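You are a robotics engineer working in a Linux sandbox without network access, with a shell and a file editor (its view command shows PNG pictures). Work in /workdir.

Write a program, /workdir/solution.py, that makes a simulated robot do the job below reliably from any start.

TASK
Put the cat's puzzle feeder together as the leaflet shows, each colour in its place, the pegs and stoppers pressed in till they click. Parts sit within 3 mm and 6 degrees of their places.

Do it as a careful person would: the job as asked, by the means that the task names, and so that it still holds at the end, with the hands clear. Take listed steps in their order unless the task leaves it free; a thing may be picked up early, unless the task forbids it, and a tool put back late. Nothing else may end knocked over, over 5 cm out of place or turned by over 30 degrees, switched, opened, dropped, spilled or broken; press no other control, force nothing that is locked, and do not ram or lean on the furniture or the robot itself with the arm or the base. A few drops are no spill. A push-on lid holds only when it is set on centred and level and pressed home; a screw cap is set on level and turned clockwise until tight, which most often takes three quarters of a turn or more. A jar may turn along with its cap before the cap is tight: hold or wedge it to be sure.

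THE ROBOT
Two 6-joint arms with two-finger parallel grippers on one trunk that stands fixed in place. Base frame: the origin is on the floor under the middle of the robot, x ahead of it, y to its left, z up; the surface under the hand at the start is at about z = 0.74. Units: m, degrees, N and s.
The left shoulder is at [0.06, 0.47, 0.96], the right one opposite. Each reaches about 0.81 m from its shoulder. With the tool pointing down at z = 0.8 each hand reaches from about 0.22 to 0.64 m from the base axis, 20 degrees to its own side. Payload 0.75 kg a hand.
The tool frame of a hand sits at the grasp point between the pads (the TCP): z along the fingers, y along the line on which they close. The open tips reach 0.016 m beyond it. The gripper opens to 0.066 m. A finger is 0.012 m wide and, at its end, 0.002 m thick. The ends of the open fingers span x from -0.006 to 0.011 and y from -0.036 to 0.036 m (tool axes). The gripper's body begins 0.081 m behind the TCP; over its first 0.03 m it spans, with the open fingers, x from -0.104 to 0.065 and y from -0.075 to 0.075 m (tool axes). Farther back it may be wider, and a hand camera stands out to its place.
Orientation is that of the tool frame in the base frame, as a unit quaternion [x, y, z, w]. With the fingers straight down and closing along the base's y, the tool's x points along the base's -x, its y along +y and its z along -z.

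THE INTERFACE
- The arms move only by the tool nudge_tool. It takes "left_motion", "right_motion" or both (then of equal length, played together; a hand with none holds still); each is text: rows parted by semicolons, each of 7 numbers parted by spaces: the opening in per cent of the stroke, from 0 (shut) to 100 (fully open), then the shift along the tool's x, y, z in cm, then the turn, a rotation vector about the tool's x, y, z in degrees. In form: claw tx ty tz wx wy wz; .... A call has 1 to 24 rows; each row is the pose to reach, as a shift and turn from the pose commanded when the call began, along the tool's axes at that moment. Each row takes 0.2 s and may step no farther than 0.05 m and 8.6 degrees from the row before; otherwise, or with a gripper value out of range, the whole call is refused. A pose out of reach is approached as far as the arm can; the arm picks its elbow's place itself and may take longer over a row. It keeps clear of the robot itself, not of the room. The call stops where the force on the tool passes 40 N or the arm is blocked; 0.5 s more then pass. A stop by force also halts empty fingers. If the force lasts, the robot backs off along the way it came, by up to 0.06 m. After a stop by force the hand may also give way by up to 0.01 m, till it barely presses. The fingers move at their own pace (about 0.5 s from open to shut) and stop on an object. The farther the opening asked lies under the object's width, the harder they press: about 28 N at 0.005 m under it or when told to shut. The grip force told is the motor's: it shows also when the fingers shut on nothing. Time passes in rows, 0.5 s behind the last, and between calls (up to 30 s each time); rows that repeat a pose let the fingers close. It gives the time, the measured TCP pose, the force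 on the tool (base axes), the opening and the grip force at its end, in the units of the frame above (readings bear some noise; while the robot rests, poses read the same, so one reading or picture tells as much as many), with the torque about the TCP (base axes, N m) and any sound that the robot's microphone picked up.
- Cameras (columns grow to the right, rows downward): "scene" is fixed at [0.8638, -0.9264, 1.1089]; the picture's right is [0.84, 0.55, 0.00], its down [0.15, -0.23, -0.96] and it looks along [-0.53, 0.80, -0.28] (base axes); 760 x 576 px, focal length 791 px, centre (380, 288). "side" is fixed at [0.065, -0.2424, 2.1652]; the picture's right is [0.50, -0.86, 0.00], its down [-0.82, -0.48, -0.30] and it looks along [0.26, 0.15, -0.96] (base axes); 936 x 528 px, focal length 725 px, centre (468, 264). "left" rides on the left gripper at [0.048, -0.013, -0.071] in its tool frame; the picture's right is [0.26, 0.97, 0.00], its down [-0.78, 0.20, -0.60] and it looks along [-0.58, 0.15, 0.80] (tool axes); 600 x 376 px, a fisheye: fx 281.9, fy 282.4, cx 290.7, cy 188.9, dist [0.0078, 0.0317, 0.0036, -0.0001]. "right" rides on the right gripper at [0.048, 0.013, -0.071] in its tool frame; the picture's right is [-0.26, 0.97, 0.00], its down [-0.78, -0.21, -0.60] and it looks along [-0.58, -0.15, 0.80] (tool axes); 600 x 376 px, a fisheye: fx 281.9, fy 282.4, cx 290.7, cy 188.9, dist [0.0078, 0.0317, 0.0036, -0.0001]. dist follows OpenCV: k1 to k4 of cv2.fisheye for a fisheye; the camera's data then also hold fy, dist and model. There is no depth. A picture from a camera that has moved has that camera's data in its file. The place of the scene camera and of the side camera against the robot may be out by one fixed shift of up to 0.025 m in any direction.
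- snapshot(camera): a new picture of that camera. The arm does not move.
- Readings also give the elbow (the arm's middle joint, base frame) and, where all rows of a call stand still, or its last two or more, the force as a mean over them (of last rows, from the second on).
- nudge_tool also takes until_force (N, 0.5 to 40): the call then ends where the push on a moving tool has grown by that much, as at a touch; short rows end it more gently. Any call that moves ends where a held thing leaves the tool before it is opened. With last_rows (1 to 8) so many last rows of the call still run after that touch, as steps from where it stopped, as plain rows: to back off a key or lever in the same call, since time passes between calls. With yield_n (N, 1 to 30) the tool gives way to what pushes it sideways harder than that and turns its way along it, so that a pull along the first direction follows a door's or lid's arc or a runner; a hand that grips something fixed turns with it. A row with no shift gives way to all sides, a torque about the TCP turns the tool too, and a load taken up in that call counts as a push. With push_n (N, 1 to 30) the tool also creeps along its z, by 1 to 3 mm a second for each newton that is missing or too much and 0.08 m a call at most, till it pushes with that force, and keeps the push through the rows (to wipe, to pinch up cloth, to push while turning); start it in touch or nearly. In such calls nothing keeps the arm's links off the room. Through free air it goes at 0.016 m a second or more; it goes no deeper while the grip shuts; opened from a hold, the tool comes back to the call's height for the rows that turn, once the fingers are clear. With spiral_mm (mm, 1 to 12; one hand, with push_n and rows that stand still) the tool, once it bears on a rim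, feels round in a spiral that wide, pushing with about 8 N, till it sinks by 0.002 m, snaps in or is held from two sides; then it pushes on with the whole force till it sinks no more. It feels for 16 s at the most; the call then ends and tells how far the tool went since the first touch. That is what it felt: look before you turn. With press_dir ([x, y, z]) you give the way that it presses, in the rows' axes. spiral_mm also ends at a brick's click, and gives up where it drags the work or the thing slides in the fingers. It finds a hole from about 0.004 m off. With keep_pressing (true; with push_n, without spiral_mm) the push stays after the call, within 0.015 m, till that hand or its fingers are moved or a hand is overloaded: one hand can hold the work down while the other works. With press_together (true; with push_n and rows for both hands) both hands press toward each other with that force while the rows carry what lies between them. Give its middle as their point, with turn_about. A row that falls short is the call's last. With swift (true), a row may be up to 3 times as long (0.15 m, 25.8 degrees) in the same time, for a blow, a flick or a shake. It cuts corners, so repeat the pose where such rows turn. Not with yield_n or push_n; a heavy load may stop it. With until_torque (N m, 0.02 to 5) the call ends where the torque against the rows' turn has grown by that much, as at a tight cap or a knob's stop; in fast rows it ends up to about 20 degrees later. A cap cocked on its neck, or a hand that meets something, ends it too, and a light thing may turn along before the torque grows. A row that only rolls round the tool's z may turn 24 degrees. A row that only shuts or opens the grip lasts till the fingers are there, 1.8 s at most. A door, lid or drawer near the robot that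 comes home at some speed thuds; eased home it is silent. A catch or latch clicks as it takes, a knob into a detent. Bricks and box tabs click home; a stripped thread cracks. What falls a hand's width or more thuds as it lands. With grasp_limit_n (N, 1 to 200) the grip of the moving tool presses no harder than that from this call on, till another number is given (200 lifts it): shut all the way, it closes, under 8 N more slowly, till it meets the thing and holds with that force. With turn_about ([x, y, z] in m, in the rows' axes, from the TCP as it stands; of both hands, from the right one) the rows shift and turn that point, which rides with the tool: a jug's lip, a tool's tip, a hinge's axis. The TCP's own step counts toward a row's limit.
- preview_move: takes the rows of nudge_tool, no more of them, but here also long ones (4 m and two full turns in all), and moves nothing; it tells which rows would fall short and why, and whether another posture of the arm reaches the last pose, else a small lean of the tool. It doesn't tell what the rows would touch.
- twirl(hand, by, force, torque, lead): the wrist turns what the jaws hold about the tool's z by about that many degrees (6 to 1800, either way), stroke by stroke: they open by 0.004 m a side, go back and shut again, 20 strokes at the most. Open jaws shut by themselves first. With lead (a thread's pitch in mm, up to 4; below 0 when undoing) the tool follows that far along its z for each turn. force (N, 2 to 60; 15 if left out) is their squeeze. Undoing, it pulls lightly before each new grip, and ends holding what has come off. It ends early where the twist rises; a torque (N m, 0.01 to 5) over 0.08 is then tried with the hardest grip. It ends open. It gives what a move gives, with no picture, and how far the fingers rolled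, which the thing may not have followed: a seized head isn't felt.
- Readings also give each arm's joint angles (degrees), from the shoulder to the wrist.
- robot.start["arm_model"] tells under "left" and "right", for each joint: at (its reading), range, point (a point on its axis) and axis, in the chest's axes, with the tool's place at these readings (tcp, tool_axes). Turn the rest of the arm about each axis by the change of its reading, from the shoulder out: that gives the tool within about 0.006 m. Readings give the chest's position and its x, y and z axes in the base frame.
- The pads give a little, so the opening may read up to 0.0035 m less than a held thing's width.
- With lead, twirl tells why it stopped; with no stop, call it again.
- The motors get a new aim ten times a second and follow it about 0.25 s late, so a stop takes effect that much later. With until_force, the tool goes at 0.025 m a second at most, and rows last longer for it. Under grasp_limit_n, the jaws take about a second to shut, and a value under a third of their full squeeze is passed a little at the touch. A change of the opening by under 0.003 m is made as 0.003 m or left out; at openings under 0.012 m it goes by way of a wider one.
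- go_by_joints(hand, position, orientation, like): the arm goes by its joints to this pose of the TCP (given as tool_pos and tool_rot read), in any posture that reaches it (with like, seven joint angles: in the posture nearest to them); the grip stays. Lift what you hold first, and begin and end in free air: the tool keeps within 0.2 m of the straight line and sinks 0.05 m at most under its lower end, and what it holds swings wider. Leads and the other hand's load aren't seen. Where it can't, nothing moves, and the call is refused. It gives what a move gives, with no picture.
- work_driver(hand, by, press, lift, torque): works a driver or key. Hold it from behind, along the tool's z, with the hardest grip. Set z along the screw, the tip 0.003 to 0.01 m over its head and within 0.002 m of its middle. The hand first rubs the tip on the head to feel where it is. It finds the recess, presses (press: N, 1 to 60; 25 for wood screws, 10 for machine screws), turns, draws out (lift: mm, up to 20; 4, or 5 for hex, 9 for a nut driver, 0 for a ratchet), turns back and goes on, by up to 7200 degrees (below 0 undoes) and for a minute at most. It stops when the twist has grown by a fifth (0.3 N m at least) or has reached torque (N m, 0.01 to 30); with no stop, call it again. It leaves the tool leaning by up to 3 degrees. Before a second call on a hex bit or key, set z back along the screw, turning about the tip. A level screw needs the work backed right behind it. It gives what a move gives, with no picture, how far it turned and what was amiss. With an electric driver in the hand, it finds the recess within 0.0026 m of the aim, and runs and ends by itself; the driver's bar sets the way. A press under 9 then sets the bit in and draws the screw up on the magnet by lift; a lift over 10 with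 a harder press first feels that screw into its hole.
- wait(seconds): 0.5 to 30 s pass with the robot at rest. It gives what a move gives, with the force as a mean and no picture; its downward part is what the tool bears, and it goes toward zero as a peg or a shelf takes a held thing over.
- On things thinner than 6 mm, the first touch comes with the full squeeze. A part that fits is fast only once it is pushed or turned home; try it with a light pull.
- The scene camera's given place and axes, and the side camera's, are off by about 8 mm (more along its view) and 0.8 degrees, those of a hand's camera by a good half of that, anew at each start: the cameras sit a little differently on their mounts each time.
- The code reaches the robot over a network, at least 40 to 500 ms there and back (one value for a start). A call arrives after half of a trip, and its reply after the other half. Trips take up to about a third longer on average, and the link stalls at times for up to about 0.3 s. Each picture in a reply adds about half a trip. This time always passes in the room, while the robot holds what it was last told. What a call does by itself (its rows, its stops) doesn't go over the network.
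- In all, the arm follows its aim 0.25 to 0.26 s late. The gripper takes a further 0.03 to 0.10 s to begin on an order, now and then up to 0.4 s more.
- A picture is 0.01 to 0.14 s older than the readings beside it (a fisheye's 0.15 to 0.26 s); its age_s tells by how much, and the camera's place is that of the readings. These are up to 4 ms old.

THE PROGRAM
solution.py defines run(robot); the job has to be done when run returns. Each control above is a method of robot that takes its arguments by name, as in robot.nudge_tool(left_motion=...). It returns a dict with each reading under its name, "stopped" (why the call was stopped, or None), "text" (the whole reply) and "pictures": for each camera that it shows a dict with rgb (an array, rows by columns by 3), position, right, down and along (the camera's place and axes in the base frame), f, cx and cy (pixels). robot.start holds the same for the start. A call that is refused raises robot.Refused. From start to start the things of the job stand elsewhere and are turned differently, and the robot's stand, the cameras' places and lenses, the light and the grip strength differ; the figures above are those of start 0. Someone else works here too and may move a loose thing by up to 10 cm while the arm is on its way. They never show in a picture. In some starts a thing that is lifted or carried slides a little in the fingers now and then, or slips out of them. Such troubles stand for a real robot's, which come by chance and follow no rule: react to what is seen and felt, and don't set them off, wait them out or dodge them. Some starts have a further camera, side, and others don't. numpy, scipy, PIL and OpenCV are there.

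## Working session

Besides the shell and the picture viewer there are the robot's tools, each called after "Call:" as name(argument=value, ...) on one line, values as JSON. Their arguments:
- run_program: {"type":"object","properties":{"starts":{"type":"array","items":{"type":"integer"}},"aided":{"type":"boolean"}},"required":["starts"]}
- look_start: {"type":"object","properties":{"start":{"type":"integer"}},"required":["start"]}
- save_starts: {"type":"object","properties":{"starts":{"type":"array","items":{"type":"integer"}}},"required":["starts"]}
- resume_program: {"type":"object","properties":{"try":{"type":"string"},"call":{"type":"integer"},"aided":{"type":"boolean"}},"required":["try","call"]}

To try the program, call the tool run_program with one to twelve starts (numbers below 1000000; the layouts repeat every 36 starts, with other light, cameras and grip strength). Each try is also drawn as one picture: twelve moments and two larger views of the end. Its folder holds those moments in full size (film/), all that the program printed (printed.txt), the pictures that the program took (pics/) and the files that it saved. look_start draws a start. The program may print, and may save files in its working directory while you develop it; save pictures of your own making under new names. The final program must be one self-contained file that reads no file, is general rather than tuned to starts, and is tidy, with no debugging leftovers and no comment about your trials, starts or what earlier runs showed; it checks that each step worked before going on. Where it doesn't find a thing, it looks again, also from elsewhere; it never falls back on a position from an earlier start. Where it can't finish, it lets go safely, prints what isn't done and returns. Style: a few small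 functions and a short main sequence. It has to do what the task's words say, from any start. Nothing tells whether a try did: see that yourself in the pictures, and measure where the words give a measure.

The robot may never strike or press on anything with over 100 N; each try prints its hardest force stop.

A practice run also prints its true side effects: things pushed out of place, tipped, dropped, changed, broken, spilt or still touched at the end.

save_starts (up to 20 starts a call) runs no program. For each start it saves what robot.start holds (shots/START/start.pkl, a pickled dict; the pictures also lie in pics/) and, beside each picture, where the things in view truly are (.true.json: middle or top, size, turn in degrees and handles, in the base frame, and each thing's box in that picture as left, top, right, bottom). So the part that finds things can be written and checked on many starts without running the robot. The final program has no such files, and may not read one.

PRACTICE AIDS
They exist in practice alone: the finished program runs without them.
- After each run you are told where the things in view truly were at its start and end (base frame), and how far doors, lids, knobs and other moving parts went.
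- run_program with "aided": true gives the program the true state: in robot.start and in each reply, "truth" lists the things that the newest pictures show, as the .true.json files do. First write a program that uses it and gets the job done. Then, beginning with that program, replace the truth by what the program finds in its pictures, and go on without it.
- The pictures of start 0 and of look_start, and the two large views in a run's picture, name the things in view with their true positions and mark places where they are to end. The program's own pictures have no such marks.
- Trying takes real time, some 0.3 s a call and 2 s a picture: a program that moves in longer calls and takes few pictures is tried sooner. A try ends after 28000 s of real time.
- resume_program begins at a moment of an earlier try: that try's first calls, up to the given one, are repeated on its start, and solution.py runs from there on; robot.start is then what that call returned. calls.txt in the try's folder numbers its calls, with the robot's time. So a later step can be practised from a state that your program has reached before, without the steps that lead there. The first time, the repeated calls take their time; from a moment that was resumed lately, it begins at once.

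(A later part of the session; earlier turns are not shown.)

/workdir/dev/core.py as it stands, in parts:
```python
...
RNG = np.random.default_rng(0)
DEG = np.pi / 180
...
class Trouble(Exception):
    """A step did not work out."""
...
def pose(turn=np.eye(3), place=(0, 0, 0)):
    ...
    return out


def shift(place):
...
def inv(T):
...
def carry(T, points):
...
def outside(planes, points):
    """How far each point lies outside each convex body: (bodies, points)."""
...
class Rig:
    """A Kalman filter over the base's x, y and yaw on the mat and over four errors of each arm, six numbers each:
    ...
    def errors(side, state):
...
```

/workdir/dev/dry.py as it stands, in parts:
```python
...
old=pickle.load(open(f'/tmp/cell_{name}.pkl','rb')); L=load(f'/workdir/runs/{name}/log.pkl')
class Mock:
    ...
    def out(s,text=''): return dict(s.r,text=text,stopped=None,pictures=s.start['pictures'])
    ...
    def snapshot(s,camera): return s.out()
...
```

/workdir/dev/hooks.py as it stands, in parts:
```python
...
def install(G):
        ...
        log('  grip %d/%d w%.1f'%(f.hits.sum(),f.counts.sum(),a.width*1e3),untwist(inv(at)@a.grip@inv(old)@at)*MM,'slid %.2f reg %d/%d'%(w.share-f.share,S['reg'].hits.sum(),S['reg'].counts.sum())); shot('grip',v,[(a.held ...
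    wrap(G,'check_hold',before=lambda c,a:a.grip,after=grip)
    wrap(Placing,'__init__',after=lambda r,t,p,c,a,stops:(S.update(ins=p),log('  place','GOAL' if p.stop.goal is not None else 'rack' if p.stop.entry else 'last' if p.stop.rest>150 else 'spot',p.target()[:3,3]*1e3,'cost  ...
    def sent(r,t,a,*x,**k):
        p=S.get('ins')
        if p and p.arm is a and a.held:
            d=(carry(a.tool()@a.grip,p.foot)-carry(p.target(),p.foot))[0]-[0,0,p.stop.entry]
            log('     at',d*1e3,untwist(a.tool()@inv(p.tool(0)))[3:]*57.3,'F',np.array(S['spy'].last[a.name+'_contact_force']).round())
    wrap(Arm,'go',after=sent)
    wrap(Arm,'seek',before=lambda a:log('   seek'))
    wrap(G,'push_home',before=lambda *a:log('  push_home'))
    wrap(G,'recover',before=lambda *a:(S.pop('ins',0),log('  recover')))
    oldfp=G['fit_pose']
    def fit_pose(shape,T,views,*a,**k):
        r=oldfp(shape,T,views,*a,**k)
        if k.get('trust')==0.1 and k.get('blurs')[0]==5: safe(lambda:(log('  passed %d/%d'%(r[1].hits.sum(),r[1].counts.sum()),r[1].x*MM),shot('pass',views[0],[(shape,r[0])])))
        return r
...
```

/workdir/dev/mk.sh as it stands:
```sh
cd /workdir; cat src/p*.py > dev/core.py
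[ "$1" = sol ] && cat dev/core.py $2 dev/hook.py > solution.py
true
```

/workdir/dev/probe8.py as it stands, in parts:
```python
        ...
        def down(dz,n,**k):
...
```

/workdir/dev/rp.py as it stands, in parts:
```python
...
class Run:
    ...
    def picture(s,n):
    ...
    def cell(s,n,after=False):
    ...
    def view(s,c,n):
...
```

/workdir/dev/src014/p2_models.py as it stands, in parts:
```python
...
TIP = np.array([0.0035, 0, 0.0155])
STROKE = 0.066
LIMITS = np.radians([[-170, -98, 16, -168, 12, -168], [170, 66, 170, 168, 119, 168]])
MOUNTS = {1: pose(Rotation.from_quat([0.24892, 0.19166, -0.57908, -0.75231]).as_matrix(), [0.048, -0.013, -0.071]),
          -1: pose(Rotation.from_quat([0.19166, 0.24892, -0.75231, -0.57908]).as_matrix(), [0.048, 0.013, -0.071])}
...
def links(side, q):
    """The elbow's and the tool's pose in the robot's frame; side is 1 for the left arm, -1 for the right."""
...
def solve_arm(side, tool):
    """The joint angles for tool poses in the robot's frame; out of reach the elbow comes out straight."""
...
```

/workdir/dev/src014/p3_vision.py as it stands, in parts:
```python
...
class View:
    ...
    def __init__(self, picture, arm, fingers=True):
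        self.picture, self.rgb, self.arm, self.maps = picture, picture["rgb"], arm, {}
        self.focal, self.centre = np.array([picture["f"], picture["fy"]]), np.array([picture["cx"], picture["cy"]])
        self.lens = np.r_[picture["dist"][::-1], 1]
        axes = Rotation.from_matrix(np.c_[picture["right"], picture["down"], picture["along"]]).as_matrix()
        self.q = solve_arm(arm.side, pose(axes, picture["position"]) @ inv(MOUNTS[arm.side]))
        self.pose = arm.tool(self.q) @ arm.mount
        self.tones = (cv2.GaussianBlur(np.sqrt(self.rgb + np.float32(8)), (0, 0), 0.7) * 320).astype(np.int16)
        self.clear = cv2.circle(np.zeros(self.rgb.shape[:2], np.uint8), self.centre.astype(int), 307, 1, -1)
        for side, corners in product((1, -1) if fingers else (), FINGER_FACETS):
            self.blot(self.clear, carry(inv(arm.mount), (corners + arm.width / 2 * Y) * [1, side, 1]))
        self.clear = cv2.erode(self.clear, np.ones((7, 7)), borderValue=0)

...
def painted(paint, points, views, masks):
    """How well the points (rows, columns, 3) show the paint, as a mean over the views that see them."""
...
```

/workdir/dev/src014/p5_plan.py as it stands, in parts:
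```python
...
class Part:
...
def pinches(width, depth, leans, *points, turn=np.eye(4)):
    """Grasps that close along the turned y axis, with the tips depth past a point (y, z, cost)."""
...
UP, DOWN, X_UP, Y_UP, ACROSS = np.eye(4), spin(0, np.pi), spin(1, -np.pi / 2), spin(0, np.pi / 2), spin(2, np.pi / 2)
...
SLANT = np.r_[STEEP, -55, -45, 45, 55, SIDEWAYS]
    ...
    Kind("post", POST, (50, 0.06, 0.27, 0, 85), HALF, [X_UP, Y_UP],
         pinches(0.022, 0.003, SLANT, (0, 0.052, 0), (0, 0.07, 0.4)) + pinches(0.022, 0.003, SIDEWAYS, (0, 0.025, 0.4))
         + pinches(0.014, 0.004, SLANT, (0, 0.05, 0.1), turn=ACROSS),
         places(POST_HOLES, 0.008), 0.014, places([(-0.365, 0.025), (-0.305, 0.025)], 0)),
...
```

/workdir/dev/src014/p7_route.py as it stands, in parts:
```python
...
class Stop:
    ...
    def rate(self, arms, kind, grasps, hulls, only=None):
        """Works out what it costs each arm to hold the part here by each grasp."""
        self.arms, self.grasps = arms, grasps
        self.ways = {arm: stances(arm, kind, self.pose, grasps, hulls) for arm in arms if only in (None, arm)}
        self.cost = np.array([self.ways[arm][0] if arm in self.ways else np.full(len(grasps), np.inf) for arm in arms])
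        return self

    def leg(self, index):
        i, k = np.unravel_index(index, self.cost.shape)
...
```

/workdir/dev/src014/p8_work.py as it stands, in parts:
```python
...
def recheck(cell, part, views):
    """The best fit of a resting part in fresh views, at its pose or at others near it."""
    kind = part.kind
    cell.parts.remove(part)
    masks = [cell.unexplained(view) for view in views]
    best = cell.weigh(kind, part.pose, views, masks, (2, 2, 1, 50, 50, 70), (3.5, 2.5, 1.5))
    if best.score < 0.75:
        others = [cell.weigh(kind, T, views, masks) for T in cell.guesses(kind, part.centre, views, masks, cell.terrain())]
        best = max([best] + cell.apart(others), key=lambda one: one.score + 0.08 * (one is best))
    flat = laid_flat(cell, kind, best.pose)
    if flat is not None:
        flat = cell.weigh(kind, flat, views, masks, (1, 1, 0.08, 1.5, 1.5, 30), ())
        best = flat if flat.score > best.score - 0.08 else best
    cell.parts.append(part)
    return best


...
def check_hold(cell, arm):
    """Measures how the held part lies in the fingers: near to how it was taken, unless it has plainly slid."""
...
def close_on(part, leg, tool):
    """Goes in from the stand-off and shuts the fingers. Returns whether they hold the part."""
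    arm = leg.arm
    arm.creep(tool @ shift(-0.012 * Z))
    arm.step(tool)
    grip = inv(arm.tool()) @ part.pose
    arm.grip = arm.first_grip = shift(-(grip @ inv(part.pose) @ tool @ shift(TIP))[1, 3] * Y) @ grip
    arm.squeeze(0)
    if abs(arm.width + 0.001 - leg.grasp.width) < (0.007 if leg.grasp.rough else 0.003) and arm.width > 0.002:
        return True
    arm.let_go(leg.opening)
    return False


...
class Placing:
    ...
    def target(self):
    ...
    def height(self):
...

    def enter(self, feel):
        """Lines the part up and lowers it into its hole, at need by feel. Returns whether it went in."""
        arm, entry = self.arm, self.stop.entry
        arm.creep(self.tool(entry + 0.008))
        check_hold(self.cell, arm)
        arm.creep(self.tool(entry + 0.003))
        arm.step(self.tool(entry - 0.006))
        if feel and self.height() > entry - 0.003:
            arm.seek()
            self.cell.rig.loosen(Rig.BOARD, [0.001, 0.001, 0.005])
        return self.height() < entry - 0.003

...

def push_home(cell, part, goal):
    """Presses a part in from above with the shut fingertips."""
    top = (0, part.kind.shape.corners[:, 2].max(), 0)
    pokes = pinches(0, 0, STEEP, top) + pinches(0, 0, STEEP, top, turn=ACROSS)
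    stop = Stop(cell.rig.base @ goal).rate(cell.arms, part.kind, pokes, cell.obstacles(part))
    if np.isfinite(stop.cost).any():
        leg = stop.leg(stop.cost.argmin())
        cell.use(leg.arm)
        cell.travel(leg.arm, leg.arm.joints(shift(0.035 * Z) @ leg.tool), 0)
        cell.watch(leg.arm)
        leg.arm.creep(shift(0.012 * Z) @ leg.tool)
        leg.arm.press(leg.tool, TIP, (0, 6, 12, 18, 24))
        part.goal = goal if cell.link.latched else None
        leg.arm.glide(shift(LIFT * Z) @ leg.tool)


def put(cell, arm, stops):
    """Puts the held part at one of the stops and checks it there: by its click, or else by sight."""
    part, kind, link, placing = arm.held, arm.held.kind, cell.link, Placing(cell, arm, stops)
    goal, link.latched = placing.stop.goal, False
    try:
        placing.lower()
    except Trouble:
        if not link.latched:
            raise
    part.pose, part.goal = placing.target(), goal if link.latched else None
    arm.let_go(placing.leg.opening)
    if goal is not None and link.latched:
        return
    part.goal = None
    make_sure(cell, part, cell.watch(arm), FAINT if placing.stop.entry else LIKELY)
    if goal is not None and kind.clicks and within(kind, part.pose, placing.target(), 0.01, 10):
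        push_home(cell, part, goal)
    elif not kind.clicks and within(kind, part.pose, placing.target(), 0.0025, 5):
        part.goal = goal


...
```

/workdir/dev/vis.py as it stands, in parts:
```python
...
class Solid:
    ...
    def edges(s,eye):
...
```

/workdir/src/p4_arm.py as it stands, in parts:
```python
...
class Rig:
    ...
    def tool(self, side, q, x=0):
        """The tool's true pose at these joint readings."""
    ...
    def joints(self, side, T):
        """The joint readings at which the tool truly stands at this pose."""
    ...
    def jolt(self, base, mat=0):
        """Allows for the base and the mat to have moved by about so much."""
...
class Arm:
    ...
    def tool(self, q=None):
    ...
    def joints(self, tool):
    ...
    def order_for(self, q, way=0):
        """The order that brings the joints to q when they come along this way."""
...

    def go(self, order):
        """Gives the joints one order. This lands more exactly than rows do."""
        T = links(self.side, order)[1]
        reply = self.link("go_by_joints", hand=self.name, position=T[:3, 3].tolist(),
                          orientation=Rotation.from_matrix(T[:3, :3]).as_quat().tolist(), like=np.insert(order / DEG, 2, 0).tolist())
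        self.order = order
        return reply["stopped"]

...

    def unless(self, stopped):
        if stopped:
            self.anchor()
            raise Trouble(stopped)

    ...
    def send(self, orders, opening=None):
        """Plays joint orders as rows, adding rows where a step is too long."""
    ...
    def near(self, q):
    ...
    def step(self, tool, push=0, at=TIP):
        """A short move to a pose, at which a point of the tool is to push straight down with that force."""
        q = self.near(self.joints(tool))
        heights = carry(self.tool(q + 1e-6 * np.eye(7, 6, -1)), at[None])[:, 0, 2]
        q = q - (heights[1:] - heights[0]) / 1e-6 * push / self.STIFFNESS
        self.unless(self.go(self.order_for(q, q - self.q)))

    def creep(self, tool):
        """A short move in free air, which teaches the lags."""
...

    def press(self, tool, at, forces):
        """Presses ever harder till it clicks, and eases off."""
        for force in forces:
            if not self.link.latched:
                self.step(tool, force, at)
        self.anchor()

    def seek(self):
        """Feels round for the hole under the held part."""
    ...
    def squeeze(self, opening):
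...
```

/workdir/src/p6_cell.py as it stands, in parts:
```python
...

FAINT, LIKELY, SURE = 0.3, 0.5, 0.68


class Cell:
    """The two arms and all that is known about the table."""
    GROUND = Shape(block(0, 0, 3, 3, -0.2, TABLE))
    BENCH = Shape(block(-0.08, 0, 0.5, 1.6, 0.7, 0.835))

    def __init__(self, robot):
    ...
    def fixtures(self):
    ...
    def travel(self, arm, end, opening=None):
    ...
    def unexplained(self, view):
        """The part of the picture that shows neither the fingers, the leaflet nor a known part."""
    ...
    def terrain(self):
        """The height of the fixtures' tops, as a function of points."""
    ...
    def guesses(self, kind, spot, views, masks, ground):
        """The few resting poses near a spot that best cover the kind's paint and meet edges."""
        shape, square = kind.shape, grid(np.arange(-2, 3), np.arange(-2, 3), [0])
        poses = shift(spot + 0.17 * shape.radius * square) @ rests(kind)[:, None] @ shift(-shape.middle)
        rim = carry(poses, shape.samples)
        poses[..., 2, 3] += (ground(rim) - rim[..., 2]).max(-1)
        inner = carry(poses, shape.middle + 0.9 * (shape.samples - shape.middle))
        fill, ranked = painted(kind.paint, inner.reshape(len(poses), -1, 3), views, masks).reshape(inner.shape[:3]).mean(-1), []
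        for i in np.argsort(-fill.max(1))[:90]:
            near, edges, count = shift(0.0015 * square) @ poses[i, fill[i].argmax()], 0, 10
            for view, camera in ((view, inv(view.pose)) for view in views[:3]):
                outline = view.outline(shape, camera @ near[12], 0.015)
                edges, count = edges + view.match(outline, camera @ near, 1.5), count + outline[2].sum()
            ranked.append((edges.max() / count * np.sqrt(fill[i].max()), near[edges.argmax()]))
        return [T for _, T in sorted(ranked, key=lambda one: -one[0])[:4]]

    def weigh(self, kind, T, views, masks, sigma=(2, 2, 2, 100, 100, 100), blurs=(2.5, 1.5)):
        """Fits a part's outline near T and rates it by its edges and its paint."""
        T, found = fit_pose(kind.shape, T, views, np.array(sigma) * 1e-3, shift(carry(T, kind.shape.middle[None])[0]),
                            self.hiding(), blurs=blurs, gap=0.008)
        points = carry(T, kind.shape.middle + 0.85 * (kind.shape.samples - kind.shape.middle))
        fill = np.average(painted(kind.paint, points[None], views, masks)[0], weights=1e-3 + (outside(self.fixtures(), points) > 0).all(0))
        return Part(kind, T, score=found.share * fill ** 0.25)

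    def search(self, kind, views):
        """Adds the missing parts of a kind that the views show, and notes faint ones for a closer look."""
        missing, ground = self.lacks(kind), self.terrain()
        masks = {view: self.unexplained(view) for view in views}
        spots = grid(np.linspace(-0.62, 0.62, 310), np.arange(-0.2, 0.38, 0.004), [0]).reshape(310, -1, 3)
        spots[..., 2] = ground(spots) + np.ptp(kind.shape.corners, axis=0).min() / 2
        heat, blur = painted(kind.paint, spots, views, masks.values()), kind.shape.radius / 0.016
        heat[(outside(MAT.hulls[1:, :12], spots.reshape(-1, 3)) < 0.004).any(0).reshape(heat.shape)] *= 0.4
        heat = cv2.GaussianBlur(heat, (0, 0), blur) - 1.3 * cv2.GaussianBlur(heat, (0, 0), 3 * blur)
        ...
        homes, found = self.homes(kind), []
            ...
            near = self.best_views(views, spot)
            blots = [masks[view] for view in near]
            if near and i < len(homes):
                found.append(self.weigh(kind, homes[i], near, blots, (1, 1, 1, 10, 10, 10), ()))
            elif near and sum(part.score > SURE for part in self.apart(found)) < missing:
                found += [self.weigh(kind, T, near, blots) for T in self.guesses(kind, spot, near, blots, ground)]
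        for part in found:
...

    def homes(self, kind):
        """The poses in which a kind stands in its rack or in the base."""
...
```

```bash
cd /workdir; grep -h ROUTE runs/014*/trace.txt | awk '{g=$4; e=($8<$9?$8:$9); if (g<e-2 && g<1) print}' | head -20; python - <<'E'
def sub(f,*pairs):
    s=open('src/'+f).read()
    for a,b in zip(pairs[::2],pairs[1::2]):
        assert s.count(a)==1,(f,a,s.count(a))
        s=s.replace(a,b)
    open('src/'+f,'w').write(s)
import inspect
open('dev/sub.py','w').write('''def sub(f,*pairs):
    s=open('/workdir/src/'+f).read()
    for a,b in zip(pairs[::2],pairs[1::2]):
        assert s.count(a)==1,(f,a,s.count(a))
        s=s.replace(a,b)
    open('/workdir/src/'+f,'w').write(s)
def between(f,a,b,new):
    s=open('/workdir/src/'+f).read(); i=s.index(a); j=s.index(b,i) if b else len(s)
    open('/workdir/src/'+f,'w').write(s[:i]+new+s[j:])
''')
import sys; sys.path.insert(0,'dev')
from sub import between
sub('p3_vision.py','''        axes = Rotation.from_matrix(np.c_[picture["right"], picture["down"], picture["along"]]).as_matrix()
        self.q = solve_arm(arm.side, pose(axes, picture["position"]) @ inv(MOUNTS[arm.side]))
        self.pose = arm.tool(self.q) @ arm.mount
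''','''        self.q, self.pose = arm.q, arm.tool() @ arm.mount
''')
between('p4_arm.py','    def go(self, order):','    def unless(','''    def jump(self, order):
        """Gives the joints one order, which lands more exactly than rows do, and lets the arm come to rest."""
        T = links(self.side, order)[1]
        reply = self.link("go_by_joints", hand=self.name, position=T[:3, 3].tolist(),
                          orientation=Rotation.from_matrix(T[:3, :3]).as_quat().tolist(), like=np.insert(order / DEG, 2, 0).tolist())
        self.order = order
        self.link("wait", seconds=0.5)
        return reply["stopped"]

    def go(self, order):
        """Jumps to the order or, where that is refused, as it is near the other hand, goes there by rows."""
        try:
            stopped = self.jump(order)
        except Trouble:
            stopped = self.send([order] * 2)
        self.unless(stopped)

    def anchor(self):
        """Gives the arm a known order for where it stands, since rows count from the last order."""
        self.order = self.order_for(self.q)
        with suppress(Trouble):
            self.jump(self.order)

''')
sub('p4_arm.py','self.unless(self.go(self.order_for(q, q - self.q)))','self.go(self.order_for(q, q - self.q))',
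'''    def press(self, tool, at, forces):
        """Presses ever harder till it clicks, and eases off."""
        for force in forces:
            if not self.link.latched:
                self.step(tool, force, at)
        self.anchor()
''','''    def press(self, tool, at, forces, done):
        """Presses ever harder till it is done."""
        for force in forces:
            if not done():
                self.step(tool, force, at)
''')
sub('p5_plan.py','pinches(0.022, 0.003, SLANT, (0, 0.052, 0), (0, 0.07, 0.4))','pinches(0.022, 0.003, SLANT, (0, 0.04, 0), (0, 0.054, 0.2), (0, 0.07, 0.8))',
'pinches(0.014, 0.004, SLANT, (0, 0.05, 0.1), turn=ACROSS)','pinches(0.014, 0.004, SLANT, (0, 0.045, 0.1), turn=ACROSS)')
sub('p7_route.py','''        self.cost = np.array([self.ways[arm][0] if arm in self.ways else np.full(len(grasps), np.inf) for arm in arms])
''','''        self.cost = np.array([self.ways[arm][0] if arm in self.ways else np.full(len(grasps), np.inf) for arm in arms])
        if self.entry:
            self.cost += [1 + (self.pose @ grasp.pose)[2, :3] @ SIGHT for grasp in grasps]
''')
sub('p2_models.py','STROKE = 0.066\n','STROKE, SIGHT = 0.066, np.array([-0.48, 0, 0.88])\n')
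sub('p6_cell.py','''    def weigh(self, kind, T, views, masks, sigma=(2, 2, 2, 100, 100, 100), blurs=(2.5, 1.5)):''','''    def weigh(self, kind, T, views, sigma=(2, 2, 2, 100, 100, 100), blurs=(2.5, 1.5)):''',
'''        fill = np.average(painted(kind.paint, points[None], views, masks)[0], weights=1e-3 + (outside(self.fixtures(), points) > 0).all(0))
        return Part(kind, T, score=found.share * fill ** 0.25)
''','''        fill = painted(kind.paint, points[None], views, [view.clear for view in views])[0]
        fill = np.average(fill, weights=1e-3 + (outside(self.fixtures(), points) > 0).all(0))
        return Part(kind, T, score=found.share * fill ** 0.25 * odds(T))
''','''            ranked.append((edges.max() / count * np.sqrt(fill[i].max()), near[edges.argmax()]))''',
'''            ranked.append((edges.max() / count * np.sqrt(fill[i].max()) * odds(near[0]), near[edges.argmax()]))''',
'''            blots = [masks[view] for view in near]
''','',
'self.weigh(kind, homes[i], near, blots, (1','self.weigh(kind, homes[i], near, (1',
'[self.weigh(kind, T, near, blots) for T in self.guesses(kind, spot, near, blots, ground)]','[self.weigh(kind, T, near) for T in self.guesses(kind, spot, near, [masks[view] for view in near], ground)]',
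'''FAINT, LIKELY, SURE = 0.3, 0.5, 0.68

''','''FAINT, LIKELY, SURE = 0.3, 0.5, 0.68


def odds(T):
    """Parts seldom lie upside down."""
    return 0.8 if T[2, 2] < -0.5 else 1.0

''')
sub('p8_work.py','''    masks = [cell.unexplained(view) for view in views]
    best = cell.weigh(kind, part.pose, views, masks, (2''','''    best = cell.weigh(kind, part.pose, views, (2''',
'''        others = [cell.weigh(kind, T, views, masks) for T in cell.guesses(kind, part.centre, views, masks, cell.terrain())]
''','''        masks = [cell.unexplained(view) for view in views]
        others = [cell.weigh(kind, T, views) for T in cell.guesses(kind, part.centre, views, masks, cell.terrain())]
''','cell.weigh(kind, flat, views, masks, (1','cell.weigh(kind, flat, views, (1',
'''    grip = inv(arm.tool()) @ part.pose
    arm.grip = arm.first_grip = shift(-(grip @ inv(part.pose) @ tool @ shift(TIP))[1, 3] * Y) @ grip
    arm.squeeze(0)
''','''    arm.squeeze(0)
    arm.grip = arm.first_grip = shift(-(inv(arm.tool()) @ tool @ shift(TIP))[1, 3] * Y) @ inv(arm.tool()) @ part.pose
''',
'''        leg.arm.press(leg.tool, TIP, (0, 6, 12, 18, 24))
''','''        leg.arm.press(leg.tool, TIP, (0, 8, 14, 20, 26), lambda: cell.link.latched)
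''')
between('p8_work.py','    def enter(self, feel):','def push_home','''    def is_in(self):
        return self.height() < 0.45 * self.stop.entry

    def press(self, height, forces, done, aside=np.eye(4)):
        self.arm.press(aside @ self.tool(height), carry(self.arm.grip, self.foot)[0], forces, done)

    def enter(self, attempt):
        """Lines the part up and lowers it into its hole. Later attempts aim a little aside, or feel for the hole."""
        arm, entry = self.arm, self.stop.entry
        aside = shift(RNG.normal(size=3) * [1, 1, 0] * (0.0006 if attempt > 1 else 0))
        arm.creep(self.tool(entry + 0.009))
        check_hold(self.cell, arm)
        arm.creep(aside @ self.tool(entry + 0.003))
        arm.step(aside @ self.tool(entry - 0.006))
        self.cell.rig.jolt(2e-4)
        if attempt in (3, 5, 7) and self.height() > entry - 0.003:
            arm.seek()
            self.cell.rig.jolt(0.0015)
        if self.height() < entry - 0.003:
            self.press(-0.001, (0, 3, 6), self.is_in)
        return self.is_in()

    def click(self):
        """Presses till it clicks, at need again a little to either side."""
        link = self.cell.link
        for side in (0, 0.0012, -0.0012):
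            aside = shift(side * self.target()[:3, 0])
            if side and not link.latched:
                self.arm.step(aside @ self.tool(0.006))
            self.press(0, (7, 12, 17, 22), lambda: link.latched, aside)

    def lower(self):
        arm, kind, entry = self.arm, self.arm.held.kind, self.stop.entry
        self.cell.travel(arm, arm.joints(self.tool(entry + 0.025)))
        check_hold(self.cell, arm)
        if not entry:
            arm.creep(self.tool(0.008))
        elif not any(map(self.enter, range(8))):
            raise Trouble(f"the {kind.name} won't go in")
        if kind.clicks and self.stop.goal is not None:
            self.click()
        else:
            self.press(-0.001, (0, 3) if entry else (0,), lambda: self.height() < 0.0015)
        arm.anchor()


''')
sub('p8_work.py','''        if not link.latched:
            raise
''','''        if not (link.latched and placing.is_in()):
            raise
''')
E
sed -i "s/wrap(Arm,'go',after=sent)/wrap(Arm,'go',after=sent); wrap(Arm,'anchor',after=sent)/" dev/hooks.py
grep -n "rig\.\(loosen\|reset\|ARM\|BOARD\)\|Rig\.\(ARM\|BOARD\)" src/*.py dev/dry.py; cat dev/dry.py | head -40
```

```text
 247    ROUTE gap -108.0 at 34/36 ends -77.2 -104.9
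 257    ROUTE gap -108.0 at 34/36 ends -95.4 -104.9
 271    ROUTE gap -108.0 at 34/36 ends -70.2 -104.9
 281    ROUTE gap -108.0 at 34/36 ends -95.2 -104.9
 295    ROUTE gap -108.0 at 34/36 ends -72.6 -104.9
 309    ROUTE gap -108.0 at 34/36 ends -71.4 -104.9
 319    ROUTE gap -108.0 at 34/36 ends -95.1 -104.9
 329    ROUTE gap -108.0 at 34/36 ends -95.4 -104.9
 343    ROUTE gap -108.0 at 34/36 ends -73.1 -104.9
  45    ROUTE gap -4.5 at 4/36 ends 29.1 23.0
 325    ROUTE gap 0.3 at 1/36 ends 26.6 23.0
"Dry run of the executor with a perfect robot and no vision: python dry.py 006_start37"
import sys,os,pickle,glob,time,numpy as np
import core; from core import *
import hooks
from spy import load
name=sys.argv[1]; os.makedirs('/tmp/dry/'+name,exist_ok=True); os.chdir('/tmp/dry/'+name)
old=pickle.load(open(f'/tmp/cell_{name}.pkl','rb')); L=load(f'/workdir/runs/{name}/log.pkl')
class Mock:
    class Refused(Exception): pass
    def __init__(s):
        s.start=L[0][2]; s.r={k:v for k,v in s.start.items() if k!='pictures'}; s.cmd={}; s.want=0.0; s.time=0; s.snap=False
    def out(s,text=''): return dict(s.r,text=text,stopped=None,pictures=s.start['pictures'])
    def put(s,h,T):
        side=1 if h=='left' else -1; s.cmd[h]=T; o=solve_arm(side,T); arm=[a for a in CELL[0].arms if a.name==h][0]
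        lo,hi=(o+(o-arm.order_for(o,w*np.ones(6))) for w in (1,-1)); q=np.clip(arm.q,np.minimum(lo,hi),np.maximum(lo,hi))
        T=links(side,q)[1]; s.r[h+'_tool_pos']=T[:3,3]; s.r[h+'_tool_rot']=Rotation.from_matrix(T[:3,:3]).as_quat()
    def go_by_joints(s,hand,position,orientation,like):
        s.put(hand,pose(Rotation.from_quat(orientation).as_matrix(),position)); t,s.snap=s.snap,False; return s.out('heard: snap' if t else '')
    def snapshot(s,camera): return s.out()
    def nudge_tool(s,left_motion=None,right_motion=None,**k):
        h='left' if left_motion else 'right'; R=np.array([r.split() for r in (left_motion or right_motion).split(';')],float)
        P=twist(np.vstack([np.zeros(6),R[:,1:]/np.repeat([100,1/DEG],3)])); d=untwist(inv(P[:-1])@P[1:])
        if len(R)>24 or norm(d[:,:3]).max()>.05 or norm(d[:,3:]).max()>8.6*DEG: raise s.Refused('step')
        s.put(h,s.cmd[h]@P[-1]); s.r[h+'_grip_width']=R[-1,0]*STROKE/100 if R[-1,0]>0 else s.want
        return s.out()
CELL=[]; M=Mock()
def orient(c):
    CELL.append(c); c.rig.__dict__.update(old.rig.__dict__); c.leaflet=old.leaflet; c.oriented=True
    for a,b in zip(c.arms,old.arms): a.mount=b.mount; a.anchor()
    c.parts=[Part(KIT[i],T,score=s) for i,T,s in pickle.load(open(f'/tmp/parts_{name}.pkl','rb'))]
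Cell.orient=orient
F=Fit(np.zeros(21),np.eye(21),np.array([100.,100]),np.array([100.,100]))
core.fit=lambda *a,**k:F
Rig.register=lambda s,v,b:bool(core.fit())
core.fit_pose=lambda shape,T,*a,**k:(T,core.fit() and Fit(np.zeros(6),0,F.hits,F.counts))
core.hunt=lambda *a:None
core.recheck=lambda c,p,v:Part(p.kind,p.pose,score=.9)
oc=core.close_on
def close_on(part,leg,tool): M.want=leg.grasp.width-.001; return oc(part,leg,tool)
core.close_on=close_on
```

```bash
cd /workdir/dev; python - <<'E'
s=open('dry.py').read()
s=s.replace("c.rig.__dict__.update(old.rig.__dict__);","convert(c.rig,old.rig.__dict__);")
s=s.replace("CELL=[]","""def convert(rig,d):
    rig.robot=d['robot']; s=d['state']; rig.state[:3]=s[18:]
    for side,sl in ((1,slice(0,9)),(-1,slice(9,18))):
        st,jo,_,_=Rig.errors(side,rig.state); st[:3]=s[sl][6:]; jo[:]=s[sl][:6]
CELL=[]""")
s=s.replace("    def snapshot(s,camera)","    def wait(s,seconds): return s.out()\n    def snapshot(s,camera)")
open('dry.py','w').write(s)
E
sed -n 44,70p dry.py; sh mk.sh sol
```

```text
def close_on(part,leg,tool): M.want=leg.grasp.width-.001; return oc(part,leg,tool)
core.close_on=close_on
op=Arm.press
def press(a,tool,at,forces): M.snap=len(forces)>2; op(a,tool,at,forces)
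Arm.press=press
of=core.fit_part
core.fit_part=lambda c,k,g:of(c,k,g) if c.loose(k) else None
hooks.install(core.__dict__)(M)
```

```bash
cd /workdir/dev; sed -i 's/def press(a,tool,at,forces): M.snap=len(forces)>2; op(a,tool,at,forces)/def press(a,tool,at,forces,done): M.snap=len(forces)>3 and not done(); op(a,tool,at,forces,done)/' dry.py; export OMP_NUM_THREADS=1 OPENBLAS_NUM_THREADS=1; python dry.py 006_start52; python dry.py 006_start37; grep -h "TROUBLE\|HOOK" /tmp/dry/006_start{52,37}/trace.txt | head; echo "LIMIT=3600" > extra.py; sh mk.sh sol dev/extra.py
```

```text
po po dr st st ta ta ta sh sh sh fe fe fe we we we re ye bl | calls 615 troubles 0 real 17 cpu 18
po po dr st st ta ta ta sh sh sh fe fe fe we we we re ye bl | calls 672 troubles 0 real 21 cpu 23
```

Call:
run_program(starts=[216,217,219,221,224,232,240,244])

```text
start 216: the program ran to its end; ended at 991 s after 700 calls; force stops 0; side effects: none; picture: runs/016_start216/film.png
truly, at the start (base frame, m): puzzle feeder base middle [0.445, -0.056, 0.763], turned -89.0 degrees; wavy fence middle [0.365, -0.302, 0.771], turned -89.0 degrees; wavy fence middle [0.365, -0.348, 0.771], turned -89.0 degrees; wavy fence middle [0.366, -0.394, 0.771], turned -89.0 degrees; treat well middle [0.472, 0.359, 0.767], turned -180.0 degrees; treat well middle [0.293, 0.17, 0.767], turned -148.0 degrees; treat well middle [0.298, 0.313, 0.767], turned -101.0 degrees; knob cover middle [0.568, 0.159, 0.766], turned 62.0 degrees; knob cover middle [0.388, 0.236, 0.766], turned 161.0 degrees; knob cover middle [0.591, 0.343, 0.761], turned -99.0 degrees; forked post middle [0.464, 0.309, 0.794], turned -89.0 degrees; forked post middle [0.465, 0.249, 0.794], turned -89.0 degrees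; treat drum middle [0.574, 0.247, 0.771], turned 170.0 degrees; tall peg middle [0.484, -0.464, 0.761], turned -92.0 degrees; short peg middle [0.367, -0.573, 0.749], turned 75.0 degrees; tall peg middle [0.293, -0.287, 0.761], turned 58.0 degrees
truly, at the end (base frame, m): puzzle feeder base middle [0.446, -0.056, 0.763], turned -89.0 degrees; wavy fence middle [0.396, -0.189, 0.779], turned -89.0 degrees; wavy fence middle [0.395, -0.151, 0.779], turned -89.0 degrees; wavy fence middle [0.394, -0.113, 0.779], turned 91.0 degrees; treat well middle [0.39, 0.007, 0.775], turned 70.0 degrees; treat well middle [0.39, 0.067, 0.775], turned -51.0 degrees; treat well middle [0.391, -0.054, 0.775], turned 19.0 degrees; knob cover middle [0.39, 0.067, 0.797], turned -61.0 degrees; knob cover middle [0.391, 0.007, 0.797], turned -42.0 degrees; knob cover middle [0.391, -0.054, 0.797], turned 151.0 degrees; forked post middle [0.505, -0.04, 0.802], turned -89.0 degrees; forked post middle [0.504, 0.08, 0.802], turned 91.0 degrees; treat drum middle [0.505, 0.019, 0.824], turned 91.0 degrees; tall peg middle [0.517, -0.1, 0.794], turned -102.0 degrees; short peg middle [0.517, -0.144, 0.782], turned -176.0 degrees; tall peg middle [0.518, -0.188, 0.794], turned -98.0 degrees
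po po dr st st ta ta ta sh sh sh fe fe fe we we we re ye bl | calls 700 troubles 0 real 1642 cpu 41

start 217: the program ran to its end; ended at 963 s after 679 calls; force stops 0; side effects: none; picture: runs/016_start217/film.png
truly, at the start (base frame, m): puzzle feeder base middle [0.429, -0.02, 0.763], turned 80.0 degrees; wavy fence middle [0.364, -0.257, 0.771], turned -91.0 degrees; wavy fence middle [0.364, -0.303, 0.771], turned -91.0 degrees; wavy fence middle [0.363, -0.349, 0.771], turned -91.0 degrees; treat well middle [0.393, 0.385, 0.767], turned 74.0 degrees; treat well middle [0.315, 0.28, 0.767], turned 135.0 degrees; treat well middle [0.491, 0.242, 0.767], turned -162.0 degrees; knob cover middle [0.425, 0.315, 0.766], turned -158.0 degrees; knob cover middle [0.361, 0.209, 0.766], turned 1.0 degrees; knob cover middle [0.536, 0.358, 0.766], turned 169.0 degrees; forked post middle [0.484, 0.35, 0.794], turned -91.0 degrees; forked post middle [0.483, 0.29, 0.794], turned -91.0 degrees; treat drum middle [0.657, 0.319, 0.759], turned 86.0 degrees; tall peg middle [0.353, -0.22, 0.761], turned 99.0 degrees; short peg middle [0.43, -0.222, 0.761], turned 60.0 degrees; tall peg middle [0.6, -0.232, 0.757], turned -30.0 degrees
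truly, at the end (base frame, m): puzzle feeder base middle [0.429, -0.02, 0.763], turned 80.0 degrees; wavy fence middle [0.364, -0.259, 0.772], turned -91.0 degrees; wavy fence middle [0.364, -0.303, 0.771], turned -91.0 degrees; wavy fence middle [0.363, -0.349, 0.771], turned -91.0 degrees; treat well middle [0.393, 0.385, 0.767], turned 74.0 degrees; treat well middle [0.315, 0.281, 0.767], turned 135.0 degrees; treat well middle [0.492, 0.242, 0.767], turned -162.0 degrees; knob cover middle [0.425, 0.315, 0.766], turned -158.0 degrees; knob cover middle [0.361, 0.209, 0.766], turned 1.0 degrees; knob cover middle [0.536, 0.358, 0.766], turned 169.0 degrees; forked post middle [0.346, -0.143, 0.802], turned -99.0 degrees; forked post middle [0.367, -0.025, 0.802], turned 80.0 degrees; treat drum middle [0.357, -0.085, 0.824], turned 80.0 degrees; tall peg middle [0.383, 0.123, 0.794], turned -169.0 degrees; short peg middle [0.375, 0.079, 0.783], turned -162.0 degrees; tall peg middle [0.368, 0.036, 0.794], turned -162.0 degrees
Stopped: the arm fell short. Not done: fence, well, red cover, yellow cover, blue cover
po po dr st st ta ta ta sh sh sh | calls 676 troubles 20 real 1626 cpu 44

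start 219: the program ran to its end; ended at 1064 s after 844 calls; force stops 0; side effects: none; picture: runs/016_start219/film.png
truly, at the start (base frame, m): puzzle feeder base middle [0.456, 0.028, 0.763], turned -89.0 degrees; wavy fence middle [0.373, -0.217, 0.771], turned -89.0 degrees; wavy fence middle [0.374, -0.263, 0.771], turned -89.0 degrees; wavy fence middle [0.374, -0.309, 0.771], turned -89.0 degrees; treat well middle [0.483, 0.458, 0.764], turned 7.0 degrees; treat well middle [0.323, 0.322, 0.767], turned -89.0 degrees; treat well middle [0.323, 0.242, 0.767], turned -89.0 degrees; knob cover middle [0.404, 0.42, 0.766], turned -16.0 degrees; knob cover middle [0.385, 0.32, 0.766], turned -4.0 degrees; knob cover middle [0.31, 0.4, 0.766], turned 14.0 degrees; forked post middle [0.477, 0.394, 0.794], turned -89.0 degrees; forked post middle [0.478, 0.334, 0.794], turned -89.0 degrees; treat drum middle [0.552, 0.339, 0.777], turned -89.0 degrees; tall peg middle [0.302, -0.311, 0.761], turned 155.0 degrees; short peg middle [0.473, -0.165, 0.761], turned 128.0 degrees; tall peg middle [0.518, -0.175, 0.761], turned -85.0 degrees
truly, at the end (base frame, m): puzzle feeder base middle [0.456, 0.028, 0.763], turned -89.0 degrees; wavy fence middle [0.406, -0.104, 0.779], turned -89.0 degrees; wavy fence middle [0.405, -0.066, 0.779], turned 91.0 degrees; wavy fence middle [0.405, -0.028, 0.779], turned 91.0 degrees; treat well middle [0.401, 0.153, 0.775], turned -8.0 degrees; treat well middle [0.402, 0.092, 0.775], turned 14.0 degrees; treat well middle [0.402, 0.031, 0.775], turned 38.0 degrees; knob cover middle [0.401, 0.153, 0.797], turned -76.0 degrees; knob cover middle [0.401, 0.092, 0.797], turned 103.0 degrees; knob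 cover middle [0.402, 0.031, 0.797], turned 117.0 degrees; forked post middle [0.515, 0.164, 0.802], turned 91.0 degrees; forked post middle [0.516, 0.044, 0.802], turned 91.0 degrees; treat drum middle [0.515, 0.103, 0.824], turned -89.0 degrees; tall peg middle [0.527, -0.104, 0.794], turned -101.0 degrees; short peg middle [0.481, -0.104, 0.783], turned -77.0 degrees; tall peg middle [0.481, -0.06, 0.793], turned 130.0 degrees
po po dr st st ta ta ta sh sh sh fe fe fe we we we re ye bl | calls 844 troubles 3 real 1825 cpu 51

start 221: the program ran to its end; ended at 849 s after 569 calls; force stops 0; side effects: none; picture: runs/016_start221/film.png
truly, at the start (base frame, m): puzzle feeder base middle [0.451, -0.092, 0.763], turned 114.0 degrees; wavy fence middle [0.368, -0.308, 0.771], turned -92.0 degrees; wavy fence middle [0.366, -0.354, 0.771], turned -92.0 degrees; wavy fence middle [0.365, -0.4, 0.771], turned -92.0 degrees; treat well middle [0.332, 0.305, 0.767], turned 87.0 degrees; treat well middle [0.338, 0.232, 0.767], turned -92.0 degrees; treat well middle [0.336, 0.152, 0.767], turned -92.0 degrees; knob cover middle [0.402, 0.219, 0.766], turned 75.0 degrees; knob cover middle [0.411, 0.15, 0.766], turned -92.0 degrees; knob cover middle [0.433, 0.329, 0.766], turned 172.0 degrees; forked post middle [0.495, 0.298, 0.794], turned -92.0 degrees; forked post middle [0.493, 0.238, 0.794], turned -92.0 degrees; treat drum middle [0.569, 0.276, 0.777], turned -90.0 degrees; tall peg middle [0.308, -0.333, 0.761], turned -2.0 degrees; short peg middle [0.419, -0.483, 0.761], turned 113.0 degrees; tall peg middle [0.296, -0.437, 0.761], turned 84.0 degrees
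truly, at the end (base frame, m): puzzle feeder base middle [0.451, -0.092, 0.763], turned 114.0 degrees; wavy fence middle [0.368, -0.308, 0.771], turned -92.0 degrees; wavy fence middle [0.366, -0.354, 0.771], turned -92.0 degrees; wavy fence middle [0.365, -0.4, 0.771], turned -92.0 degrees; treat well middle [0.332, 0.305, 0.767], turned 87.0 degrees; treat well middle [0.338, 0.232, 0.767], turned -92.0 degrees; treat well middle [0.336, 0.152, 0.767], turned -92.0 degrees; knob cover middle [0.431, 0.22, 0.766], turned 80.0 degrees; knob cover middle [0.411, 0.15, 0.766], turned -92.0 degrees; knob cover middle [0.433, 0.329, 0.766], turned 172.0 degrees; forked post middle [0.402, -0.131, 0.802], turned -66.0 degrees; forked post middle [0.451, -0.24, 0.802], turned -66.0 degrees; treat drum middle [0.427, -0.186, 0.824], turned -66.0 degrees; tall peg middle [0.308, -0.333, 0.761], turned -2.0 degrees; short peg middle [0.419, -0.483, 0.761], turned 113.0 degrees; tall peg middle [0.296, -0.437, 0.761], turned 84.0 degrees
Stopped: the stopper lies otherwise. Not done: stopper, tall peg, short peg, fence, well, red cover, yellow cover, blue cover
po po dr st | calls 545 troubles 36 real 1265 cpu 44

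start 224: the program ran to its end; ended at 985 s after 787 calls; force stops 0; side effects: none; picture: runs/016_start224/film.png
truly, at the start (base frame, m): puzzle feeder base middle [0.502, 0.008, 0.763], turned -90.0 degrees; wavy fence middle [0.415, -0.235, 0.771], turned -90.0 degrees; wavy fence middle [0.414, -0.281, 0.771], turned -90.0 degrees; wavy fence middle [0.414, -0.327, 0.771], turned -90.0 degrees; treat well middle [0.378, 0.421, 0.767], turned -168.0 degrees; treat well middle [0.374, 0.304, 0.767], turned -90.0 degrees; treat well middle [0.613, 0.423, 0.767], turned 51.0 degrees; knob cover middle [0.452, 0.444, 0.76], turned -58.0 degrees; knob cover middle [0.352, 0.171, 0.766], turned -89.0 degrees; knob cover middle [0.533, 0.444, 0.76], turned -19.0 degrees; forked post middle [0.53, 0.373, 0.794], turned -90.0 degrees; forked post middle [0.529, 0.313, 0.794], turned -90.0 degrees; treat drum middle [0.653, 0.324, 0.769], turned 27.0 degrees; tall peg middle [0.63, -0.287, 0.761], turned 6.0 degrees; short peg middle [0.629, -0.202, 0.761], turned -6.0 degrees; tall peg middle [0.374, -0.122, 0.761], turned -14.0 degrees
truly, at the end (base frame, m): puzzle feeder base middle [0.502, 0.008, 0.763], turned -90.0 degrees; wavy fence middle [0.45, -0.047, 0.779], turned 90.0 degrees; wavy fence middle [0.449, -0.123, 0.779], turned 90.0 degrees; wavy fence middle [0.45, -0.085, 0.779], turned 89.0 degrees; treat well middle [0.449, 0.072, 0.775], turned -63.0 degrees; treat well middle [0.448, 0.011, 0.775], turned 27.0 degrees; treat well middle [0.45, 0.133, 0.775], turned 129.0 degrees; knob cover middle [0.45, 0.133, 0.797], turned 107.0 degrees; knob cover middle [0.448, 0.072, 0.797], turned 57.0 degrees; knob cover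 middle [0.448, 0.011, 0.797], turned -126.0 degrees; forked post middle [0.562, 0.022, 0.802], turned -90.0 degrees; forked post middle [0.563, 0.143, 0.802], turned -91.0 degrees; treat drum middle [0.563, 0.081, 0.824], turned -91.0 degrees; tall peg middle [0.526, -0.081, 0.794], turned 151.0 degrees; short peg middle [0.525, -0.125, 0.783], turned -33.0 degrees; tall peg middle [0.571, -0.125, 0.794], turned -118.0 degrees
po po dr st st ta ta ta sh sh sh fe fe fe we we we re ye bl | calls 786 troubles 4 real 1778 cpu 47

start 232: the program ran to its end; ended at 966 s after 691 calls; force stops 0; side effects: none; picture: runs/016_start232/film.png
truly, at the start (base frame, m): puzzle feeder base middle [0.455, -0.062, 0.763], turned -90.0 degrees; wavy fence middle [0.368, -0.305, 0.771], turned -90.0 degrees; wavy fence middle [0.368, -0.351, 0.771], turned -90.0 degrees; wavy fence middle [0.368, -0.397, 0.771], turned -90.0 degrees; treat well middle [0.345, 0.354, 0.767], turned 94.0 degrees; treat well middle [0.326, 0.234, 0.767], turned -90.0 degrees; treat well middle [0.326, 0.154, 0.767], turned -90.0 degrees; knob cover middle [0.415, 0.265, 0.766], turned -16.0 degrees; knob cover middle [0.401, 0.154, 0.766], turned -90.0 degrees; knob cover middle [0.481, 0.374, 0.76], turned 13.0 degrees; forked post middle [0.482, 0.303, 0.794], turned -90.0 degrees; forked post middle [0.481, 0.243, 0.794], turned -90.0 degrees; treat drum middle [0.606, 0.329, 0.769], turned -27.0 degrees; tall peg middle [0.3, -0.302, 0.761], turned 40.0 degrees; short peg middle [0.477, -0.47, 0.761], turned 49.0 degrees; tall peg middle [0.39, -0.519, 0.749], turned -68.0 degrees
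truly, at the end (base frame, m): puzzle feeder base middle [0.455, -0.062, 0.763], turned -90.0 degrees; wavy fence middle [0.402, -0.155, 0.779], turned -90.0 degrees; wavy fence middle [0.402, -0.193, 0.779], turned -90.0 degrees; wavy fence middle [0.402, -0.117, 0.779], turned -90.0 degrees; treat well middle [0.4, -0.058, 0.775], turned -164.0 degrees; treat well middle [0.401, 0.063, 0.775], turned 36.0 degrees; treat well middle [0.4, 0.003, 0.775], turned 107.0 degrees; knob cover middle [0.4, 0.064, 0.797], turned 71.0 degrees; knob cover middle [0.401, 0.003, 0.797], turned 89.0 degrees; knob cover middle [0.4, -0.057, 0.797], turned -170.0 degrees; forked post middle [0.515, -0.047, 0.802], turned -90.0 degrees; forked post middle [0.515, 0.073, 0.802], turned -90.0 degrees; treat drum middle [0.516, 0.012, 0.824], turned -90.0 degrees; tall peg middle [0.478, -0.151, 0.793], turned 136.0 degrees; short peg middle [0.524, -0.151, 0.782], turned -103.0 degrees; tall peg middle [0.524, -0.195, 0.793], turned 55.0 degrees
po po dr st st ta ta ta sh sh sh fe fe fe we we we re ye bl | calls 691 troubles 1 real 1588 cpu 45

start 240: the program ran to its end; ended at 436 s after 249 calls; force stops 0; side effects: none; picture: runs/016_start240/film.png
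truly, at the start (base frame, m): puzzle feeder base middle [0.455, -0.06, 0.763], turned -90.0 degrees; wavy fence middle [0.37, -0.304, 0.771], turned -90.0 degrees; wavy fence middle [0.37, -0.35, 0.771], turned -90.0 degrees; wavy fence middle [0.37, -0.396, 0.771], turned -90.0 degrees; treat well middle [0.337, 0.148, 0.767], turned -12.0 degrees; treat well middle [0.424, 0.156, 0.767], turned 58.0 degrees; treat well middle [0.308, 0.066, 0.767], turned 76.0 degrees; knob cover middle [0.4, 0.235, 0.766], turned -90.0 degrees; knob cover middle [0.593, 0.172, 0.766], turned -88.0 degrees; knob cover middle [0.411, 0.374, 0.761], turned 10.0 degrees; forked post middle [0.48, 0.305, 0.794], turned -90.0 degrees; forked post middle [0.48, 0.245, 0.794], turned -90.0 degrees; treat drum middle [0.735, 0.337, 0.759], turned 93.0 degrees; tall peg middle [0.353, -0.437, 0.761], turned 97.0 degrees; short peg middle [0.492, -0.512, 0.749], turned -25.0 degrees; tall peg middle [0.605, -0.378, 0.758], turned 27.0 degrees
truly, at the end (base frame, m): puzzle feeder base middle [0.454, -0.06, 0.763], turned -90.0 degrees; wavy fence middle [0.37, -0.304, 0.771], turned -90.0 degrees; wavy fence middle [0.37, -0.35, 0.771], turned -90.0 degrees; wavy fence middle [0.37, -0.396, 0.771], turned -90.0 degrees; treat well middle [0.337, 0.148, 0.767], turned -12.0 degrees; treat well middle [0.424, 0.156, 0.767], turned 58.0 degrees; treat well middle [0.308, 0.066, 0.767], turned 76.0 degrees; knob cover middle [0.4, 0.235, 0.766], turned -90.0 degrees; knob cover middle [0.593, 0.172, 0.766], turned -88.0 degrees; knob cover middle [0.411, 0.375, 0.76], turned 10.0 degrees; forked post middle [0.514, -0.044, 0.802], turned -90.0 degrees; forked post middle [0.514, 0.075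, 0.802], turned -90.0 degrees; treat drum middle [0.515, 0.015, 0.824], turned 90.0 degrees; tall peg middle [0.353, -0.437, 0.761], turned 97.0 degrees; short peg middle [0.492, -0.512, 0.749], turned -25.0 degrees; tall peg middle [0.605, -0.378, 0.757], turned 28.0 degrees
Stopped: no way to take the stopper. Not done: stopper, tall peg, short peg, fence, well, red cover, yellow cover, blue cover
po po dr st | calls 249 troubles 16 real 605 cpu 39

start 244: the program ran to its end; ended at 816 s after 587 calls; force stops 0; side effects: none; picture: runs/016_start244/film.png
truly, at the start (base frame, m): puzzle feeder base middle [0.44, -0.109, 0.763], turned 175.0 degrees; wavy fence middle [0.363, -0.313, 0.771], turned -91.0 degrees; wavy fence middle [0.362, -0.359, 0.771], turned -91.0 degrees; wavy fence middle [0.362, -0.405, 0.771], turned -91.0 degrees; treat well middle [0.385, 0.315, 0.767], turned 22.0 degrees; treat well middle [0.477, 0.363, 0.762], turned 31.0 degrees; treat well middle [0.582, 0.122, 0.767], turned 16.0 degrees; knob cover middle [0.401, 0.226, 0.766], turned -91.0 degrees; knob cover middle [0.323, 0.229, 0.766], turned -124.0 degrees; knob cover middle [0.499, 0.075, 0.766], turned -28.0 degrees; forked post middle [0.482, 0.295, 0.794], turned -91.0 degrees; forked post middle [0.481, 0.235, 0.794], turned -91.0 degrees; treat drum middle [0.344, 0.127, 0.771], turned 177.0 degrees; tall peg middle [0.361, -0.257, 0.761], turned 0.0 degrees; short peg middle [0.487, -0.268, 0.761], turned 62.0 degrees; tall peg middle [0.306, -0.338, 0.761], turned 17.0 degrees
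truly, at the end (base frame, m): puzzle feeder base middle [0.444, -0.108, 0.763], turned 174.0 degrees; wavy fence middle [0.364, -0.313, 0.771], turned -91.0 degrees; wavy fence middle [0.362, -0.359, 0.771], turned -91.0 degrees; wavy fence middle [0.362, -0.405, 0.771], turned -91.0 degrees; treat well middle [0.385, 0.315, 0.767], turned 22.0 degrees; treat well middle [0.477, 0.365, 0.762], turned 31.0 degrees; treat well middle [0.582, 0.122, 0.767], turned 16.0 degrees; knob cover middle [0.401, 0.226, 0.766], turned -91.0 degrees; knob cover middle [0.323, 0.229, 0.766], turned -124.0 degrees; knob cover middle [0.499, 0.075, 0.766], turned -28.0 degrees; forked post middle [0.572, -0.182, 0.802], turned -6.0 degrees; forked post middle [0.452, -0.169, 0.802], turned -6.0 degrees; treat drum middle [0.513, -0.175, 0.824], turned 174.0 degrees; tall peg middle [0.353, -0.123, 0.793], turned 134.0 degrees; short peg middle [0.487, -0.268, 0.761], turned 62.0 degrees; tall peg middle [0.304, -0.165, 0.795], turned 162.0 degrees
Stopped: the arm fell short. Not done: tall peg, short peg, fence, well, red cover, yellow cover, blue cover
po po dr st st ta ta | calls 540 troubles 60 real 1347 cpu 38
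```

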